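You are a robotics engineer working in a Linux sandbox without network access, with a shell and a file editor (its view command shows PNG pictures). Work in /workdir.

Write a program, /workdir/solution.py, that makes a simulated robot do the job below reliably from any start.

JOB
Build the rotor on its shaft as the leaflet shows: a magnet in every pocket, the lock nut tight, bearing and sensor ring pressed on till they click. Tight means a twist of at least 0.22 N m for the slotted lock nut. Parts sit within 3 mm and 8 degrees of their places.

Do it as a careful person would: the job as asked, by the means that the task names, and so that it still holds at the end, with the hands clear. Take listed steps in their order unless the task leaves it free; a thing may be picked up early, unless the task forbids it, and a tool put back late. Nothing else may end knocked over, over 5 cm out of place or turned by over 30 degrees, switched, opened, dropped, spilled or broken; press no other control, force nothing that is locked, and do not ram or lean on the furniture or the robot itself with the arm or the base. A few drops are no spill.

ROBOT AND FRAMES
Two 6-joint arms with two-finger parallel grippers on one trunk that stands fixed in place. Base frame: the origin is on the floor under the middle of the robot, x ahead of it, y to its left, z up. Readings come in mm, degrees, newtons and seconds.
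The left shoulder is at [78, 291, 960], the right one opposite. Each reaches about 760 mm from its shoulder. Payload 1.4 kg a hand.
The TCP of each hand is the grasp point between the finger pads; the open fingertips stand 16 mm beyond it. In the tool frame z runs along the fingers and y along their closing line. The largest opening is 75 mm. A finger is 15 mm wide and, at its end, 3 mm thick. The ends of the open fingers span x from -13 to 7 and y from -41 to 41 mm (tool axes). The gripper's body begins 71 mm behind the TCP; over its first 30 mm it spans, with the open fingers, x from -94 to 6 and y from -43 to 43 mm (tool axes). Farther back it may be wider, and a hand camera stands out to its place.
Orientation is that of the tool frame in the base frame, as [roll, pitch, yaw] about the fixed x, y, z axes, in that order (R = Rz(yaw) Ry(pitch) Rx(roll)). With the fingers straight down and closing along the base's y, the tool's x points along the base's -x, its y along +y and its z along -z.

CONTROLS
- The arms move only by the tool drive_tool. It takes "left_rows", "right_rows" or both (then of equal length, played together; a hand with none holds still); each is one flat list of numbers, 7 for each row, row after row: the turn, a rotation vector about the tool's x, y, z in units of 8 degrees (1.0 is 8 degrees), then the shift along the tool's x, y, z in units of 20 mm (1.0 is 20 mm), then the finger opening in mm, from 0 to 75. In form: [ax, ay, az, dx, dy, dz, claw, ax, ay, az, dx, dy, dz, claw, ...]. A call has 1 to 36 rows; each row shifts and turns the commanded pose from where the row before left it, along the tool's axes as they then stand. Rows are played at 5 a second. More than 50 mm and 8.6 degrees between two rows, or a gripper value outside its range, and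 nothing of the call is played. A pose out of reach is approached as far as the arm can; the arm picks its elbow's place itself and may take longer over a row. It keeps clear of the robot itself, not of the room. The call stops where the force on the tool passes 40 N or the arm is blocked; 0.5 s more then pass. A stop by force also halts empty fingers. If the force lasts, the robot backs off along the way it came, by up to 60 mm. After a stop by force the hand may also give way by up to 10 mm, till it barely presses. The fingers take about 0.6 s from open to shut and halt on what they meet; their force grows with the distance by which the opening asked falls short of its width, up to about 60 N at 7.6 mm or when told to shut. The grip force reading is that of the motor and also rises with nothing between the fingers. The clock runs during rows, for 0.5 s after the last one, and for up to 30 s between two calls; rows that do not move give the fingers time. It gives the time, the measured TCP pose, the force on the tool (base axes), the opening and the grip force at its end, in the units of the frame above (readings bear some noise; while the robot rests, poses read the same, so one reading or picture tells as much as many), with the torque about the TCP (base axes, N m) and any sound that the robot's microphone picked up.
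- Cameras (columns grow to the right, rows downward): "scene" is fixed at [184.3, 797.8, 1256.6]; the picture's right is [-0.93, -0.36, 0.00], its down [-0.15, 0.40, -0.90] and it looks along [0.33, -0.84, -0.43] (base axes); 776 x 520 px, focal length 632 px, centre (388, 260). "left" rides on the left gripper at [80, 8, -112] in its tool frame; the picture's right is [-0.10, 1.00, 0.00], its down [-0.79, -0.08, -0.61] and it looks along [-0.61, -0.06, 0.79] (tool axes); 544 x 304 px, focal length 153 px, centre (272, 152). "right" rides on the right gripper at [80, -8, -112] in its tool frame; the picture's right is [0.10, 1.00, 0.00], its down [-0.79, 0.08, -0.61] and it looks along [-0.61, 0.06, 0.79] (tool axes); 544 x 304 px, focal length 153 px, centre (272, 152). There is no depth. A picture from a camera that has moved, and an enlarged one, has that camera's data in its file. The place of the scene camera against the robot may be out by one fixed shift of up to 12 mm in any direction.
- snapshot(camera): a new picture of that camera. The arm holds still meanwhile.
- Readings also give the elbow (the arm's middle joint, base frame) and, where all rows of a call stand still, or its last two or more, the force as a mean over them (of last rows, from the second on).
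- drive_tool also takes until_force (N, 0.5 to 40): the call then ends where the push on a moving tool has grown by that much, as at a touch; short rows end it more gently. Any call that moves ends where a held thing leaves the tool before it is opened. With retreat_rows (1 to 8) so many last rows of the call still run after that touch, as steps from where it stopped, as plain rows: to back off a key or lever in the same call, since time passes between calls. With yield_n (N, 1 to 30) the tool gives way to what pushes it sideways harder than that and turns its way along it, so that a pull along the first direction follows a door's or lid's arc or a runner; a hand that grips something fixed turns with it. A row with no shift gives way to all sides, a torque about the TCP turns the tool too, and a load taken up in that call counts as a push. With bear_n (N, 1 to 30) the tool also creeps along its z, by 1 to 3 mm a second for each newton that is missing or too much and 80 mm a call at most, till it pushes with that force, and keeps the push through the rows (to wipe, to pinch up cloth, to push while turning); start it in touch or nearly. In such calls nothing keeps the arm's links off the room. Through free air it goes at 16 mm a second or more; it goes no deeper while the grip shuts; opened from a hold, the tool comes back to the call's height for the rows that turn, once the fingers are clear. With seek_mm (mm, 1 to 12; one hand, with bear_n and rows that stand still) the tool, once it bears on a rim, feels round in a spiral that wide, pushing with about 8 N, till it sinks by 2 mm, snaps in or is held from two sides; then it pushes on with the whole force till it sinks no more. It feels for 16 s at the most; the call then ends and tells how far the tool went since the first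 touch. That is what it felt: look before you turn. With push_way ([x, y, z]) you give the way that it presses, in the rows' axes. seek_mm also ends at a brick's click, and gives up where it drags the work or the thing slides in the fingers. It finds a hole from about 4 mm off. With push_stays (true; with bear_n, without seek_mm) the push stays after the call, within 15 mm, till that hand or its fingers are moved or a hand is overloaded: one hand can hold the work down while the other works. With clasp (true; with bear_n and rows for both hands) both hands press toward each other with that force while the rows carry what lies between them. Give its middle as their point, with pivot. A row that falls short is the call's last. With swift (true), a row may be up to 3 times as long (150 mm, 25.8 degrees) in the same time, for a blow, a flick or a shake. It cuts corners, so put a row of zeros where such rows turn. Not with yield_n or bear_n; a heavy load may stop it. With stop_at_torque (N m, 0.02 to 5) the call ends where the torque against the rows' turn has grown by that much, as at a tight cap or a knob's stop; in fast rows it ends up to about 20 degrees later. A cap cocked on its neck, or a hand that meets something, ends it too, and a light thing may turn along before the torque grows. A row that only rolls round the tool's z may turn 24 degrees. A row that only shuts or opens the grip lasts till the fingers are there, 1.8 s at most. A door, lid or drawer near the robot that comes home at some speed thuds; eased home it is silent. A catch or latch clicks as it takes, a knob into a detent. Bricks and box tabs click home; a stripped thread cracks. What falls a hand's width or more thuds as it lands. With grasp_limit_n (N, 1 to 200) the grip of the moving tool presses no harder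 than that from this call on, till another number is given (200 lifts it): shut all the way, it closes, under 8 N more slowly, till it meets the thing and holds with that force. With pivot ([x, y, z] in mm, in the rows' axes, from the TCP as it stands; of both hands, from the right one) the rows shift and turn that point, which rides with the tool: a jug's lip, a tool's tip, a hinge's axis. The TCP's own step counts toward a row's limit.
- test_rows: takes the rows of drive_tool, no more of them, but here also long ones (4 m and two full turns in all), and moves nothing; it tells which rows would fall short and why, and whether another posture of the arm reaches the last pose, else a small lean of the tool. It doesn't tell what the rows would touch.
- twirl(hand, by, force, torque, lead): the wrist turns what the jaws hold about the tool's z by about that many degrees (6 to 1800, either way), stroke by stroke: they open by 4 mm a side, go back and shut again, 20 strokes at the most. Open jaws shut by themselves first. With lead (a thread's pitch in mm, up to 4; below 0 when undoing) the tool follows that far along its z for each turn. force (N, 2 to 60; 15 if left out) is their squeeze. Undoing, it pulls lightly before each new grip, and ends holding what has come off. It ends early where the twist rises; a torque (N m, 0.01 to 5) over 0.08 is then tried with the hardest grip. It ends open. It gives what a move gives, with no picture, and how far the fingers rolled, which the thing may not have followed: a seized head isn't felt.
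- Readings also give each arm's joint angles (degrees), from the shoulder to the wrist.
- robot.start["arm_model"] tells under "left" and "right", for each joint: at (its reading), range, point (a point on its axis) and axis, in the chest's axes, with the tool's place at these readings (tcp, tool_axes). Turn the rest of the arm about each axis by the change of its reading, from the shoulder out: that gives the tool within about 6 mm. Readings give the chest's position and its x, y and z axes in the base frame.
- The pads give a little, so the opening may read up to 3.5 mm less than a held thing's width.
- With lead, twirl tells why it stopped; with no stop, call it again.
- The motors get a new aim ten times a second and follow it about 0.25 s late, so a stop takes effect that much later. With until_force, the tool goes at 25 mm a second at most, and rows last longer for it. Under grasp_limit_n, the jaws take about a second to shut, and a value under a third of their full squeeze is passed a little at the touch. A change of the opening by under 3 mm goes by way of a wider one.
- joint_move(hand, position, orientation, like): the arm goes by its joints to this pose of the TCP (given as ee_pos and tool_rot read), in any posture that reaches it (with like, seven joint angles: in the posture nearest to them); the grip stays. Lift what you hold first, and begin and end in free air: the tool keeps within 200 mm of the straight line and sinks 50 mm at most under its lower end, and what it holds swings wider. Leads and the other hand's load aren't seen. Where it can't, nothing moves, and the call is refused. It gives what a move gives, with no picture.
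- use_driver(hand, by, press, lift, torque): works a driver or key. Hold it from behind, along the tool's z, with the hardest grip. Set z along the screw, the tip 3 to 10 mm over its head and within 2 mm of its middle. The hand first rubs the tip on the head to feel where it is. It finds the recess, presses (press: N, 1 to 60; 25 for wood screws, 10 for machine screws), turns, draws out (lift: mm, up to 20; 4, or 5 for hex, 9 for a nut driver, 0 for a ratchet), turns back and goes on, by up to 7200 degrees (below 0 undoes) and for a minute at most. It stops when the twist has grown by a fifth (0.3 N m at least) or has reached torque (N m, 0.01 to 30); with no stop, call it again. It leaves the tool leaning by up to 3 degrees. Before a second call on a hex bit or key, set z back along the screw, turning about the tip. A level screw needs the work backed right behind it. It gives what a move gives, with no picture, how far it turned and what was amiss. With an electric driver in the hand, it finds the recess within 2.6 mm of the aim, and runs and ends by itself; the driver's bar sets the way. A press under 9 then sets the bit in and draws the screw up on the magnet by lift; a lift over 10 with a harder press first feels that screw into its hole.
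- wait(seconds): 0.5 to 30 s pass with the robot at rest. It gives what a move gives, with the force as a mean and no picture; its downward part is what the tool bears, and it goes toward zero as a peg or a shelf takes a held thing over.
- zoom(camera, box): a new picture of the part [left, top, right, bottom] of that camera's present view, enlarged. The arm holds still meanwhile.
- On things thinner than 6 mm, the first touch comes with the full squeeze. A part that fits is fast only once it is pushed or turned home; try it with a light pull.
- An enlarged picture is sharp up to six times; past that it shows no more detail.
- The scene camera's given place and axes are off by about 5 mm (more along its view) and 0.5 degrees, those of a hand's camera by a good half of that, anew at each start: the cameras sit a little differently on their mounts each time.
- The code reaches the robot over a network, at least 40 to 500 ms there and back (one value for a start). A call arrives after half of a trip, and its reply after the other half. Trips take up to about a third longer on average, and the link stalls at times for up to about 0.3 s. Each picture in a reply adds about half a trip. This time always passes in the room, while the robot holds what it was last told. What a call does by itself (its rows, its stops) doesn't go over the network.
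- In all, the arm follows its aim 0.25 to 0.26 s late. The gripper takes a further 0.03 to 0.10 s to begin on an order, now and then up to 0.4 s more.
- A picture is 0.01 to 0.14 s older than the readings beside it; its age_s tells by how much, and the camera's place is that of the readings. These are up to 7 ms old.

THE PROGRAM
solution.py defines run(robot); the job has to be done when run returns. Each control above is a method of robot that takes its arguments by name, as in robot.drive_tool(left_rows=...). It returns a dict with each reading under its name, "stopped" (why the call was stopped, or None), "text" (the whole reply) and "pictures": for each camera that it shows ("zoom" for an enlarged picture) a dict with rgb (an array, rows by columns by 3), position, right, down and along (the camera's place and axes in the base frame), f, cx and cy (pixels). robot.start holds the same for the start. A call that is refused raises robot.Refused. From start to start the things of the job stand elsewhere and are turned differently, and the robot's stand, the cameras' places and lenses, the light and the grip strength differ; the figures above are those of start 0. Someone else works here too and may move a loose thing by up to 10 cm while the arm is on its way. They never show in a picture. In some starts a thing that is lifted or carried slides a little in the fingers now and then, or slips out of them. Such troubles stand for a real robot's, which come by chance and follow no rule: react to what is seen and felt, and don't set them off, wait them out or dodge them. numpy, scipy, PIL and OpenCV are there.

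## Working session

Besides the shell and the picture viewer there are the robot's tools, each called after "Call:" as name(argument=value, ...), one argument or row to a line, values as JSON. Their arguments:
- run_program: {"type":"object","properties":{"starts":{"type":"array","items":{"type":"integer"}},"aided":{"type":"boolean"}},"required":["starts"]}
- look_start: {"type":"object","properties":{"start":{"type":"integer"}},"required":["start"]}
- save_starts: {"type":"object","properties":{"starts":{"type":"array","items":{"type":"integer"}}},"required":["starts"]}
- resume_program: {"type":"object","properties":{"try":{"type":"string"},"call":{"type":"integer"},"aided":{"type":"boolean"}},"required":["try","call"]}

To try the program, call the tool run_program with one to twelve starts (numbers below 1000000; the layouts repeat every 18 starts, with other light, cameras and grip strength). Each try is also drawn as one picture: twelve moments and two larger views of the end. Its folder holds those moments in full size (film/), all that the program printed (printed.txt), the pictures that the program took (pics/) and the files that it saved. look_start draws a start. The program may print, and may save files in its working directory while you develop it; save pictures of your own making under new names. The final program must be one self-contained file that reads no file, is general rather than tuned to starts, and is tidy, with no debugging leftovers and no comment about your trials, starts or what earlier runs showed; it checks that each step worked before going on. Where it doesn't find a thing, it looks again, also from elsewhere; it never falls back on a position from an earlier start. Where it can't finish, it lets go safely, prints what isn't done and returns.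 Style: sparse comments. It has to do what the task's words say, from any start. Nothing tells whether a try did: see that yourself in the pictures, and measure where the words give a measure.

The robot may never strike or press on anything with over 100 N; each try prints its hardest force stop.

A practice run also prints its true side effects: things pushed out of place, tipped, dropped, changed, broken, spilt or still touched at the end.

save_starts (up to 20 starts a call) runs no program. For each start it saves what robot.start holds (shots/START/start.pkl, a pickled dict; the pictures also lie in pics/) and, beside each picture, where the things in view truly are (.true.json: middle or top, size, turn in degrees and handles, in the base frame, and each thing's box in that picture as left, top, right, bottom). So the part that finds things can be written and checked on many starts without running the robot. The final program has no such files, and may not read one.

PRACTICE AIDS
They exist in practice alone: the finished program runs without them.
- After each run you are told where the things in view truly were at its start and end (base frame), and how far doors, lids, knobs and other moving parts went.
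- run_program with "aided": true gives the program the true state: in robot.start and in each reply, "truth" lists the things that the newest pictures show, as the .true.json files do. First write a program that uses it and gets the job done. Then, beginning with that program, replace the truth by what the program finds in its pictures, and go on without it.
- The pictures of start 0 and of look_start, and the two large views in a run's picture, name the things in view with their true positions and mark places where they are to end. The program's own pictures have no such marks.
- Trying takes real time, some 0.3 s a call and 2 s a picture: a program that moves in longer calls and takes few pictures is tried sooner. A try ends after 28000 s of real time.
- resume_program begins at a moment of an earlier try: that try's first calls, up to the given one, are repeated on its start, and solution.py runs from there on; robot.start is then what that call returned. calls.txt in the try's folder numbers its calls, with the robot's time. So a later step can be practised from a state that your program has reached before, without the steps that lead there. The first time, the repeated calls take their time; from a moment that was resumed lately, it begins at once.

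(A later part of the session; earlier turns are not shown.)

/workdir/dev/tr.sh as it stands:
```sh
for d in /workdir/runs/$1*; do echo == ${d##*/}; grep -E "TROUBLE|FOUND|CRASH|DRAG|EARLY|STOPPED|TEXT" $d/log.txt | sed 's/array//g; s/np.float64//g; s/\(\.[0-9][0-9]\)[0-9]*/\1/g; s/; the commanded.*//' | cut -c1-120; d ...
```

Call:
run_program(
  starts=[194,195,197,198],
  aided=true,
)

```text
start 194: the program ran to its end; ended at 2533 s after 1016 calls; force stops 0; side effects: none; picture: runs/055_start194/film.png
truly, at the start (base frame, mm): balance disc middle [403.0, 111.0, 744.0], turned 147.0 degrees; lamination stack middle [458.0, 556.0, 753.0], turned 75.0 degrees; magnet blank middle [479.0, 401.0, 756.0], turned -21.0 degrees; magnet blank middle [462.0, 357.0, 756.0], turned -21.0 degrees; magnet blank middle [445.0, 312.0, 756.0], turned -21.0 degrees; magnet blank middle [524.0, 384.0, 756.0], turned -21.0 degrees; magnet blank middle [507.0, 340.0, 756.0], turned -21.0 degrees; magnet blank middle [490.0, 295.0, 756.0], turned -21.0 degrees; lamination stack middle [335.0, 275.0, 753.0], turned 90.0 degrees; magnet blank middle [401.0, -59.0, 756.0], turned 35.0 degrees; magnet blank middle [429.0, -98.0, 756.0], turned 35.0 degrees; magnet blank middle [456.0, -138.0, 756.0], turned 35.0 degrees; magnet blank middle [441.0, -32.0, 756.0], turned 35.0 degrees; magnet blank middle [468.0, -71.0, 756.0], turned 35.0 degrees; magnet blank middle [495.0, -110.0, 756.0], turned 35.0 degrees; balance disc middle [590.0, 1.0, 744.0], turned 123.0 degrees
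truly, at the end (base frame, mm): balance disc middle [530.0, 150.0, 795.0], turned -92.0 degrees; lamination stack middle [530.0, 150.0, 812.0], turned -92.0 degrees; magnet blank middle [542.0, 169.0, 813.0], turned 58.0 degrees; magnet blank middle [519.0, 132.0, 813.0], turned -122.0 degrees; magnet blank middle [569.0, 148.0, 756.0], turned 8.0 degrees; magnet blank middle [591.0, 105.0, 742.0], turned -122.0 degrees; magnet blank middle [505.0, 338.0, 756.0], turned -20.0 degrees; magnet blank middle [489.0, 293.0, 756.0], turned -20.0 degrees; lamination stack middle [335.0, 275.0, 753.0], turned 90.0 degrees; magnet blank middle [401.0, -59.0, 756.0], turned 35.0 degrees; magnet blank middle [429.0, -98.0, 756.0], turned 35.0 degrees; magnet blank middle [441.0, -32.0, 756.0], turned 35.0 degrees; slotted lock nut middle [525.0, -323.0, 745.0], turned 151.0 degrees; rotor bearing middle [699.0, 394.0, 745.0], turned -27.0 degrees; sensor ring middle [697.0, -234.0, 745.0], turned 170.0 degrees; rotor shaft middle [530.0, 150.0, 824.0], turned -90.0 degrees
m- m+ m- m+
calls 1016 real 1590 in calls 1033

start 195: the program ran to its end; ended at 2501 s after 908 calls; force stops 0; side effects: none; picture: runs/055_start195/film.png
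truly, at the start (base frame, mm): balance disc middle [524.0, 172.0, 744.0], turned -15.0 degrees; lamination stack middle [366.0, 22.0, 753.0], turned 175.0 degrees; magnet blank middle [374.0, 302.0, 756.0], turned -15.0 degrees; magnet blank middle [362.0, 256.0, 756.0], turned -15.0 degrees; magnet blank middle [350.0, 209.0, 756.0], turned -15.0 degrees; magnet blank middle [420.0, 290.0, 756.0], turned -15.0 degrees; magnet blank middle [408.0, 244.0, 756.0], turned -15.0 degrees; magnet blank middle [396.0, 197.0, 756.0], turned -15.0 degrees; lamination stack middle [331.0, -61.0, 753.0], turned -15.0 degrees; magnet blank middle [355.0, -135.0, 756.0], turned 1.0 degrees; magnet blank middle [356.0, -183.0, 756.0], turned 1.0 degrees; magnet blank middle [357.0, -231.0, 756.0], turned 1.0 degrees; magnet blank middle [403.0, -134.0, 756.0], turned 1.0 degrees; magnet blank middle [404.0, -182.0, 756.0], turned 1.0 degrees; magnet blank middle [405.0, -230.0, 756.0], turned 1.0 degrees; balance disc middle [489.0, -92.0, 744.0], turned -41.0 degrees
truly, at the end (base frame, mm): balance disc middle [480.0, 0.0, 795.0], turned -90.0 degrees; lamination stack middle [366.0, 22.0, 753.0], turned 175.0 degrees; magnet blank middle [374.0, 302.0, 756.0], turned -15.0 degrees; magnet blank middle [362.0, 256.0, 756.0], turned -15.0 degrees; magnet blank middle [350.0, 209.0, 756.0], turned -15.0 degrees; magnet blank middle [420.0, 290.0, 756.0], turned -15.0 degrees; magnet blank middle [408.0, 244.0, 756.0], turned -15.0 degrees; magnet blank middle [396.0, 197.0, 756.0], turned -15.0 degrees; lamination stack middle [480.0, 0.0, 812.0], turned -90.0 degrees; magnet blank middle [355.0, -135.0, 756.0], turned 1.0 degrees; magnet blank middle [356.0, -183.0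, 756.0], turned 1.0 degrees; magnet blank middle [506.0, 38.0, 766.0], turned 61.0 degrees; magnet blank middle [403.0, -134.0, 756.0], turned 1.0 degrees; magnet blank middle [404.0, -182.0, 756.0], turned 1.0 degrees; balance disc middle [489.0, -92.0, 744.0], turned -41.0 degrees; slotted lock nut middle [292.0, -133.0, 745.0], turned 38.0 degrees
time

calls 908 real 1949 in calls 1005

start 197: the program ran to its end; ended at 176 s after 96 calls; force stops 0; side effects: none; picture: runs/055_start197/film.png
truly, at the start (base frame, mm): balance disc middle [655.0, 238.0, 744.0], turned 129.0 degrees; lamination stack middle [640.0, -2.0, 753.0], turned 64.0 degrees; magnet blank middle [494.0, 250.0, 756.0], turned 11.0 degrees; magnet blank middle [504.0, 202.0, 756.0], turned 11.0 degrees; magnet blank middle [513.0, 155.0, 756.0], turned 11.0 degrees; magnet blank middle [542.0, 259.0, 756.0], turned 11.0 degrees; magnet blank middle [551.0, 212.0, 756.0], turned 11.0 degrees; magnet blank middle [560.0, 164.0, 756.0], turned 11.0 degrees; lamination stack middle [405.0, -73.0, 753.0], turned 12.0 degrees; magnet blank middle [471.0, -209.0, 756.0], turned 23.0 degrees; magnet blank middle [489.0, -253.0, 756.0], turned 23.0 degrees; magnet blank middle [508.0, -297.0, 756.0], turned 23.0 degrees; magnet blank middle [515.0, -190.0, 756.0], turned 23.0 degrees; magnet blank middle [534.0, -234.0, 756.0], turned 23.0 degrees; magnet blank middle [552.0, -278.0, 756.0], turned 23.0 degrees; balance disc middle [665.0, -131.0, 744.0], turned -101.0 degrees
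truly, at the end (base frame, mm): balance disc middle [655.0, 238.0, 744.0], turned 129.0 degrees; lamination stack middle [640.0, -2.0, 753.0], turned 64.0 degrees; magnet blank middle [494.0, 250.0, 756.0], turned 11.0 degrees; magnet blank middle [504.0, 202.0, 756.0], turned 11.0 degrees; magnet blank middle [513.0, 155.0, 756.0], turned 11.0 degrees; magnet blank middle [542.0, 259.0, 756.0], turned 11.0 degrees; magnet blank middle [551.0, 212.0, 756.0], turned 11.0 degrees; magnet blank middle [560.0, 164.0, 756.0], turned 11.0 degrees; lamination stack middle [385.0, -10.0, 753.0], turned 12.0 degrees; magnet blank middle [471.0, -209.0, 756.0], turned 23.0 degrees; magnet blank middle [489.0, -253.0, 756.0], turned 23.0 degrees; magnet blank middle [508.0, -297.0, 756.0], turned 23.0 degrees; magnet blank middle [515.0, -190.0, 756.0], turned 23.0 degrees; magnet blank middle [534.0, -234.0, 756.0], turned 23.0 degrees; magnet blank middle [552.0, -278.0, 756.0], turned 23.0 degrees; balance disc middle [530.0, -50.0, 795.0], turned -87.0 degrees

  File "/workdir/rotor.py", line 1536, in confirm
    raise Trouble(f"a {part.kind} is not where it was")
rotor.Trouble: a stack is not where it was

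calls 96 real 148 in calls 85

start 198: the program ran to its end; ended at 215 s after 124 calls; force stops 0; side effects: none; picture: runs/055_start198/film.png
truly, at the start (base frame, mm): balance disc middle [587.0, 90.0, 744.0], turned -92.0 degrees; lamination stack middle [512.0, 292.0, 753.0], turned 83.0 degrees; magnet blank middle [313.0, 284.0, 756.0], turned -18.0 degrees; magnet blank middle [299.0, 238.0, 756.0], turned -18.0 degrees; magnet blank middle [284.0, 192.0, 756.0], turned -18.0 degrees; magnet blank middle [359.0, 269.0, 756.0], turned -18.0 degrees; magnet blank middle [344.0, 224.0, 756.0], turned -18.0 degrees; magnet blank middle [330.0, 178.0, 756.0], turned -18.0 degrees; lamination stack middle [427.0, -228.0, 753.0], turned -92.0 degrees; magnet blank middle [412.0, -28.0, 756.0], turned 7.0 degrees; magnet blank middle [418.0, -75.0, 756.0], turned 7.0 degrees; magnet blank middle [424.0, -123.0, 756.0], turned 7.0 degrees; magnet blank middle [460.0, -22.0, 756.0], turned 7.0 degrees; magnet blank middle [465.0, -69.0, 756.0], turned 7.0 degrees; magnet blank middle [471.0, -117.0, 756.0], turned 7.0 degrees; balance disc middle [301.0, -160.0, 744.0], turned 87.0 degrees
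truly, at the end (base frame, mm): balance disc middle [480.0, 100.0, 795.0], turned -90.0 degrees; lamination stack middle [512.0, 292.0, 753.0], turned 83.0 degrees; magnet blank middle [313.0, 284.0, 756.0], turned -18.0 degrees; magnet blank middle [299.0, 238.0, 756.0], turned -18.0 degrees; magnet blank middle [284.0, 192.0, 756.0], turned -18.0 degrees; magnet blank middle [359.0, 269.0, 756.0], turned -18.0 degrees; magnet blank middle [344.0, 224.0, 756.0], turned -18.0 degrees; magnet blank middle [330.0, 178.0, 756.0], turned -18.0 degrees; lamination stack middle [333.0, -245.0, 753.0], turned -89.0 degrees; magnet blank middle [412.0, -28.0, 756.0], turned 7.0 degrees; magnet blank middle [418.0, -75.0, 756.0], turned 7.0 degrees; magnet blank middle [424.0, -123.0, 756.0], turned 7.0 degrees; magnet blank middle [460.0, -22.0, 756.0], turned 7.0 degrees; magnet blank middle [465.0, -69.0, 756.0], turned 7.0 degrees; magnet blank middle [471.0, -117.0, 756.0], turned 7.0 degrees; balance disc middle [301.0, -160.0, 744.0], turned 87.0 degrees

  File "/workdir/rotor.py", line 1536, in confirm
    raise Trouble(f"a {part.kind} is not where it was")
rotor.Trouble: a stack is not where it was

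calls 124 real 179 in calls 104
```

```bash
cd /workdir; for s in 194 195; do echo == $s; grep -E "INJECT|TROUBLE|FOUND|SHOVE|HOLD|HOPELESS|CHECK |USED|GUESS|AGAIN|CRASH|TEXT|ASIDE" runs/055_start$s/log.txt | grep -v "held thing left" | sed 's/array//g; s/np.float64//g; s/\(\.[0-9]\)[0-9]*/\1/g; s/; the commanded.*//; s/  */ /g' | cut -c1-125 | head -75; done
```

```text
== 194
[123] INJECT magnet [567. 137. 843.] t 0.0
[125] TROUBLE a magnet slipped out of the left hand
[155] GUESS magnet 0.6 (([569.1, 136.6, 764.4]), ([-0. , 0.0, 1. ]))
[161] AGAIN magnet 0 False
[172] GUESS magnet 0.6 (([574.7, 144.5, 763.9]), ([ 0., -0., 1.]))
[172] FOUND magnet [574.7 144.6 763.9] [ 0. -0. 1.]
[172] TROUBLE a magnet has fallen where no hand can get at it
[195] GUESS magnet 0.4 (([568.6, 139.9, 766.1]), ([-0.0, 0. , 1. ]))
[201] AGAIN magnet 0 False
[209] GUESS magnet 0.6 (([572. , 142.5 , 762.6]), ([ 0.0, -0. , 1. ]))
[215] AGAIN magnet 0.4 (([567.3, 137.9, 764.1]), ([ 0., -0., 1.]))
[218] AGAIN magnet 0 False
[230] GUESS magnet 0.1 (([445.6, 310.9, 756.5]), ([-0., 0., 1.]))
[239] GUESS magnet 0.1 (([445.6, 310.9, 756.5]), ([-0., 0., 1.]))
[248] GUESS magnet 0 False
[257] GUESS magnet 0 False
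[276] GUESS magnet 0.2 (([570.2, 137.0, 763.4]), ([ 0.0, -0. , -1. ]))
[287] GUESS magnet 0.7 (([570.2, 140.1, 764.6]), ([-0.0, 0. , 1. ]))
[287] FOUND magnet [570.2 140.1 764.6] [-0.0 0. 1. ]
[287] TROUBLE a magnet has fallen where no hand can get at it
[310] GUESS magnet 0.4 (([567.2, 135.4, 764.3 ]), ([-0. , 0.9, 0.1]))
[316] AGAIN magnet 0 False
[327] GUESS magnet 0.3 (([574.1 , 144.5, 763.9]), ([0., 0., 1.]))
[333] AGAIN magnet 0.2 (([566.3, 135.2, 765.6]), ([ 0., -0., 1.]))
[345] GUESS magnet 0.1 (([445.6, 310.9, 756.5]), ([-0., 0., 1.]))
[354] GUESS magnet 0 False
[363] GUESS magnet 0 False
[382] GUESS magnet 0.2 (([569.7, 137.4, 763.5]), ([ 0.0, -0. , 1. ]))
[393] GUESS magnet 0.4 (([571.3, 148.7, 763.1]), ([-0.0, 1. , 0.0]))
[399] AGAIN magnet 0.3 (([567.8, 137.9, 765.7]), ([ 0.0, -0. , 1. ]))
[402] AGAIN magnet 0 False
[413] GUESS magnet 0.1 (([512.4 , 156.7, 828.3]), ([-1. , 0.0, -0.0]))
[421] GUESS magnet 0.3 (([570.3, 157.0, 762.5]), ([-0., 1., -0.]))
[432] GUESS magnet 0.1 (([516.5, 132.4, 770.1]), ([ 0.0, -0.0, 1. ]))
[443] GUESS magnet 0.1 (([492.8, 128.6, 761.3]), ([-0.0, 1. , 0.0]))
[454] GUESS magnet 0.1 (([444.8, 311.3 , 756. ]), ([-0.0, 0. , 1. ]))
[465] GUESS magnet 0 False
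[476] GUESS magnet 0.1 (([444.7, 311.1 , 753.9]), ([0. , 0.0, 1. ]))
[487] GUESS magnet 0 False
[550] TROUBLE a pocket cannot be seen
[569] TROUBLE a pocket cannot be seen
[588] TROUBLE a pocket cannot be seen
[607] TROUBLE a pocket cannot be seen
[626] TROUBLE a pocket cannot be seen
[645] TROUBLE a pocket cannot be seen
[664] TROUBLE a pocket cannot be seen
[664] HOPELESS many troubles
[680] INJECT magnet [559. 181. 855.] t 0.0
[682] TROUBLE a magnet slipped out of the left hand
[702] GUESS magnet 0.7 (([559.2 , 180.2, 766.1 ]), ([-0.0, -0. , 1. ]))
[702] FOUND magnet [559.0 180.2 766.1 ] [-0.0 -0. 1. ]
[703] CHECK magnet [559. 180. 766.] ([559.0, 180.0, 766.0], 0, [754.0, 778.0]) 30s
[714] TROUBLE the fingers missed a magnet
[724] GUESS magnet 0.5 (([559.6 , 180.1 , 766.7]), ([ 0.0, -0.0, 1. ]))
[736] AGAIN magnet 0.6 (([559.8, 179.6, 765.9]), ([-0., 0., 1.]))
[736] FOUND magnet [559.8 179.7 765.9] [-0. 0. 1.]
[759] USED True
[772] INJECT magnet [566. 128. 846.] t 0.0
[774] TROUBLE a magnet slipped out of the left hand
[789] GUESS magnet 0.5 (([569.0, 147.7 , 754.0]), ([-1. , 0.0, 0.0]))
[795] AGAIN magnet 0 False
[806] GUESS magnet 0.5 (([566.3, 145.6, 756.2]), ([-1., -0., 0.]))
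[812] AGAIN magnet 0.6 (([570.7, 148.4, 757.9]), ([-1. , 0.0, -0.0]))
[815] AGAIN magnet 0 False
[827] GUESS magnet 0.6 (([631.5, 7.3, 744.4 ]), ([-0.9, 0.0, 0.3]))
[827] FOUND magnet [631.5 7.3 744.4 ] [-0.9 0.0 0.3]
[827] HOLD 2.7 right (40, Grip(width=(16.6), opening=(30.6), height=(2.3), setback=(16.4), squeeze=60, weight=0.1, aside=(0.0
[840] TROUBLE the fingers are held up over a magnet
[853] GUESS magnet 0.8 (([633.5, 9.1, 741.2]), ([-1., 0., 0.]))
[853] FOUND magnet [633.5 9.1 741.2] [-1. 0. 0.]
[853] HOLD 19.8 right (45, Grip(width=(16.6), opening=(30.6), height=(-2.6), setback=(11.9), squeeze=60, weight=0.1, aside=(0
[869] TROUBLE there is no room to put a magnet down
[871] TROUBLE there is no room to put a magnet down
[873] TROUBLE there is no room to put a magnet down
[875] TROUBLE there is no room to put a magnet down
== 195
[140] INJECT magnet [506. 38. 843.] t 0.0
[142] TROUBLE a magnet slipped out of the right hand
[154] GUESS magnet 0.5 (([507.1, 36.1, 763.8]), ([-0.0, -0.0, -1. ]))
[166] AGAIN magnet 0.6 (([506.5, 36.0, 764.8]), ([-0.0, 0.0, -1. ]))
[166] FOUND magnet [506.7 35.0 764.8] [-0.0 -0.0 1. ]
[166] TROUBLE a magnet has fallen where no hand can get at it
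[187] GUESS magnet 0.6 (([506.9, 36.6, 767.0]), ([-0., 0., -1.]))
[199] AGAIN magnet 0.6 (([506.3, 36.4, 764.2]), ([-0.0, -0.0, 1. ]))
[199] FOUND magnet [506.3 36.0 764.2] [-0.0 -0.0 1. ]
[199] TROUBLE a magnet has fallen where no hand can get at it
[220] GUESS magnet 0.6 (([506.4, 36.4, 764.1]), ([-0., -0., -1.]))
[232] AGAIN magnet 0.5 (([506.8, 36.6, 764.3]), ([-0.0, -0.0, 1. ]))
[232] FOUND magnet [506.7 36.4 764.3] [-0.0 -0.0 1. ]
[232] TROUBLE a magnet has fallen where no hand can get at it
[253] GUESS magnet 0.5 (([506.6, 36.0, 764.2]), ([0. , 0.0, 1. ]))
[265] AGAIN magnet 0.5 (([508.4, 35.5, 765.4]), ([-0.0, -0. , 1. ]))
[265] FOUND magnet [508.3 35.4 765.4] [-0.0 -0. 1. ]
[265] TROUBLE a magnet has fallen where no hand can get at it
[286] GUESS magnet 0.4 (([506.4, 37.0, 770.6]), ([-0., -0., 1.]))
[298] AGAIN magnet 0.4 (([506.9, 36.7, 765.1]), ([0.0, 0. , 1. ]))
[307] AGAIN magnet 0.4 (([506.5, 36.2, 762.6]), ([0. , 0.0, 1. ]))
[307] FOUND magnet [506.4 36.3 762.6] [0. 0.0 1. ]
[307] TROUBLE a magnet has fallen where no hand can get at it
[328] GUESS magnet 0.4 (([506.4, 36.4, 764.2]), ([0., 0., 1.]))
[340] AGAIN magnet 0.4 (([506.1, 36.6, 769.7]), ([0.0, 0. , 1. ]))
[349] AGAIN magnet 0.4 (([506.0, 36.5, 764.2 ]), ([-0., -0., -1.]))
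[360] GUESS magnet 0.1 (([470.0, 16.8, 827.2]), ([-1. , 0.0, -0.0]))
[372] GUESS magnet 0 False
[391] GUESS magnet 0.1 (([440.5, 639.2, 748.4]), ([-0.0, 1. , 0.0]))
[400] GUESS magnet 0.1 (([399.5, 639.6, 753.0]), ([-0.0, 0.0, 1. ]))
[409] GUESS magnet 0.1 (([345.2, 639.5, 751.7]), ([-0.0, -0.0, 1. ]))
[419] GUESS magnet 0.4 (([506.3, 36.4, 764.4]), ([0.0, 0.0, 1. ]))
[431] AGAIN magnet 0.3 (([507.0, 36.6, 768.0]), ([0.0, 0. , 1. ]))
[440] AGAIN magnet 0.4 (([506.1, 36.7, 769.9]), ([-0.0, 0. , 1. ]))
[451] GUESS magnet 0.1 (([479.9, 24.0, 767.0]), ([-0.0, 0.3, -0.9]))
[460] GUESS magnet 0.3 (([506.3, 41.6, 764.0]), ([-0.4, 0.2, -0.8]))
[471] GUESS magnet 0.3 (([487.8, 31.5 , 760.8]), ([0.0, 1. , 0.0]))
[482] GUESS magnet 0.1 (([458.8, -10.0, 761.5]), ([-0.5, 0.8, -0.0]))
[493] GUESS magnet 0.1 (([467.2, 11.4, 828.0]), ([-1. , 0.0, -0.0]))
[504] GUESS magnet 0.1 (([486.2, -95.4, 757.2]), ([-0.7 , 0.1, 0.7 ]))
[515] GUESS magnet 0.3 (([485.3 , -93.0, 747.9]), ([-1. , 0.0, 0.0]))
[524] GUESS magnet 0 False
[535] GUESS magnet 0.1 (([ 356.3, -229.7, 756.6]), ([-0.0, -0. , 1. ]))
[546] GUESS magnet 0 False
[557] GUESS magnet 0.1 (([ 356.0, -230.3, 755.6]), ([-0., -0., 1.]))
[629] GUESS magnet 0.4 (([506.3, 36.5, 770. ]), ([0., 0., 1.]))
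[641] AGAIN magnet 0.4 (([504.0, 40.2, 766.7 ]), ([ 0.0, -0. , 1. ]))
[650] AGAIN magnet 0.3 (([506.6, 36.3, 769.5]), ([-0.0, -0. , 1. ]))
[661] GUESS magnet 0.1 (([504.9, -15.8, 764. ]), ([-0.1, 0.9, -0.1]))
[673] GUESS magnet 0 False
[682] GUESS magnet 0 False
[701] GUESS magnet 0 False
[710] GUESS magnet 0.1 (([400.8, 639.5, 751.5]), ([-0.0, 0.0, 1. ]))
[719] GUESS magnet 0.1 (([347.6, 639.7, 751.6]), ([-0.0, -0.0, 1. ]))
[729] GUESS magnet 0.4 (([506.5, 36.3, 765.1]), ([0., 0., 1.]))
[741] AGAIN magnet 0.3 (([506.5, 36.7, 764.6]), ([-0.0, -0. , 1. ]))
[741] FOUND magnet [506.4 36.5 764.6] [-0.0 -0. 1. ]
[741] HOLD 18.0 left (60, Grip(width=(4.6), opening=(18.6), height=(8.5), setback=(-0.0), squeeze=60, weight=0.1, aside=(0.0)
[745] CHECK magnet [498. 43. 768.] ([506.0, 38.0, 766.0], 0, [754.0, 778.0]) 1334s
[753] TROUBLE the fingers missed a magnet
[763] GUESS magnet 0.3 (([506.6, 36.2, 763.2 ]), ([0.0, 0.0, 1. ]))
[775] AGAIN magnet 0.3 (([507.0, 36.5, 764.8]), ([0. , 0.0, 1. ]))
[786] GUESS magnet 0.1 (([469.2, 10.5, 826.1]), ([-1., 0., 0.]))
[798] GUESS magnet 0 False
[812] GUESS magnet 0 False
[821] GUESS magnet 0.2 (([ 378.3, -646.6 , 751.9]), ([-0.0, 0.0, 1. ]))
[835] GUESS magnet 0.1 (([471.5, 643.9, 742.2]), ([-1. , 0.0, 0.0]))
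[844] GUESS magnet 0.1 (([399.2, 642.8 , 742.3]), ([-1. , 0.0, -0. ]))
[854] GUESS magnet 0.3 (([506.2, 36.1, 764.7]), ([-0.0, 0.0, 1. ]))
[865] GUESS magnet 0.1 (([466.7 , 11.4, 827.3 ]), ([-1. , 0.0, -0.0]))
[874] GUESS magnet 0.1 (([477.0, -33.0, 765. ]), ([-0.5, 0.4 , -0.7]))
[885] GUESS magnet 0.5 (([510.6, 34.0, 767.9]), ([-0.0, -0.0, 1. ]))
[897] AGAIN magnet 0.3 (([506.7, 36.1, 765.0]), ([-0.0, -0.0, 1. ]))
[908] GUESS magnet 0.1 (([458.1, -8.6 , 761.0]), ([-0.5, 0.8, 0.0]))
```

```bash
cd /workdir; ls runs/055_start194/ck | sort -n | tr '\n' ' '; sed -n '/^\[853\] FOUND/,$p' runs/055_start194/log.txt | sed 's/array//g; s/np.float64//g; s/\(\.[0-9]\)[0-9]*/\1/g; s/; the commanded.*//; s/  */ /g' | cut -c1-200 | head -40
```

```text
110.pkl 125.pkl 664.pkl 682.pkl 759.pkl 774.pkl 884.pkl 900.pkl 910.pkl 930.pkl [853] FOUND magnet [633.5 9.1 741.2] [-1. 0. 0.]
[853] HOLD 19.8 right (45, Grip(width=(16.6), opening=(30.6), height=(-2.6), setback=(11.9), squeeze=60, weight=0.1, aside=(0.0)), 21.7)
[866] width 15.6
[869] TROUBLE there is no room to put a magnet down
[871] TROUBLE there is no room to put a magnet down
[873] TROUBLE there is no room to put a magnet down
[875] TROUBLE there is no room to put a magnet down
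[877] TROUBLE there is no room to put a magnet down
[879] TROUBLE there is no room to put a magnet down
[881] TROUBLE there is no room to put a magnet down
[883] TROUBLE there is no room to put a magnet down
[883] HOPELESS many troubles
[884] HEARD thud
[884] STEP drop magnet | real 1393
[884] CHECKPOINT real 1393
[884] PLAN magnet 3.5 left 30 16.6 -19.8 -0.0 False
[893] width 15.7
[898] INJECT magnet [577. 155. 847.] t 0.0
[899] HEARD thud
[900] TROUBLE a magnet slipped out of the left hand
[900] CHECKPOINT real 1413
[910] GUESS magnet 0.9 (([620.2 , 165.4 , 740.5]), ([-1., -0., -0.]))
[910] FOUND magnet [620.2 165.4 740.5] [-1. 0. 0.]
[910] SHOVE [620.2 165.4 740.5] [-7.8 44.3 0. ] left [ -4.1 71.2 57.5 18.0 -37.2 18.9]
[910] CHECKPOINT real 1436
[920] TROUBLE a magnet has fallen where no hand can take it
[930] GUESS magnet 0.9 (([616.1, 196.9, 742.3]), ([-1. , -0. , 0.0]))
[930] FOUND magnet [616.1 196.9 742.3] [-1. -0. 0.0]
[930] SHOVE [616.1 196.9 742.3] [34.4 28.9 0. ] left [ -0.1 63.4 73.4 10.6 -37.8 17.9]
[930] CHECKPOINT real 1478
[937] TROUBLE a magnet has fallen where no hand can take it
[947] GUESS magnet 0.8 (([634.5, 217.7, 742.4]), ([-1., 0., 0.]))
[947] FOUND magnet [634.5 217.7 742.4] [-1. 0. 0.]
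[947] HOLD 15.5 left (45, Grip(width=(24.0), opening=(38.0), height=(-2.6), setback=(5.3e-14), squeeze=60, weight=0.1, aside=(11.9)), -12.0)
[958] width 22.5
[961] ASIDE 2.0 [375. 15. 740. 0. 0. -45.] True -38.1
[969] HOLD 2.0 right (50, Grip(width=(16.6), opening=(30.6), height=(-2.5), setback=(17.5), squeeze=60, weight=0.1, aside=(1.7e-14)), 44.9)
[974] HOLD 1.8 right (55, Grip(width=(16.6), opening=(30.6), height=(-2.8), setback=(17.4), squeeze=60, weight=0.1, aside=(0.0)), 43.4)
[981] width 15.9
[984] ASIDE 1.1 [ 405. -285. 740. 0. 0. 60.] False -36.6
```

```bash
cd /workdir; ls; wc -l src/*.py
```

```text
__pycache__
dev
pics
rotor.py
runs
shots
solution.py
src
start0
v
   172 src/a_geom.py
   259 src/b_shapes.py
   163 src/c_vision.py
   108 src/d_survey.py
   265 src/e_arm.py
   376 src/f_job.py
   372 src/g_pick.py
   116 src/h_build.py
   146 src/i_magnets.py
   141 src/j_nut.py
   448 src/k_fallen.py
    58 src/l_run.py
  2624 total
```

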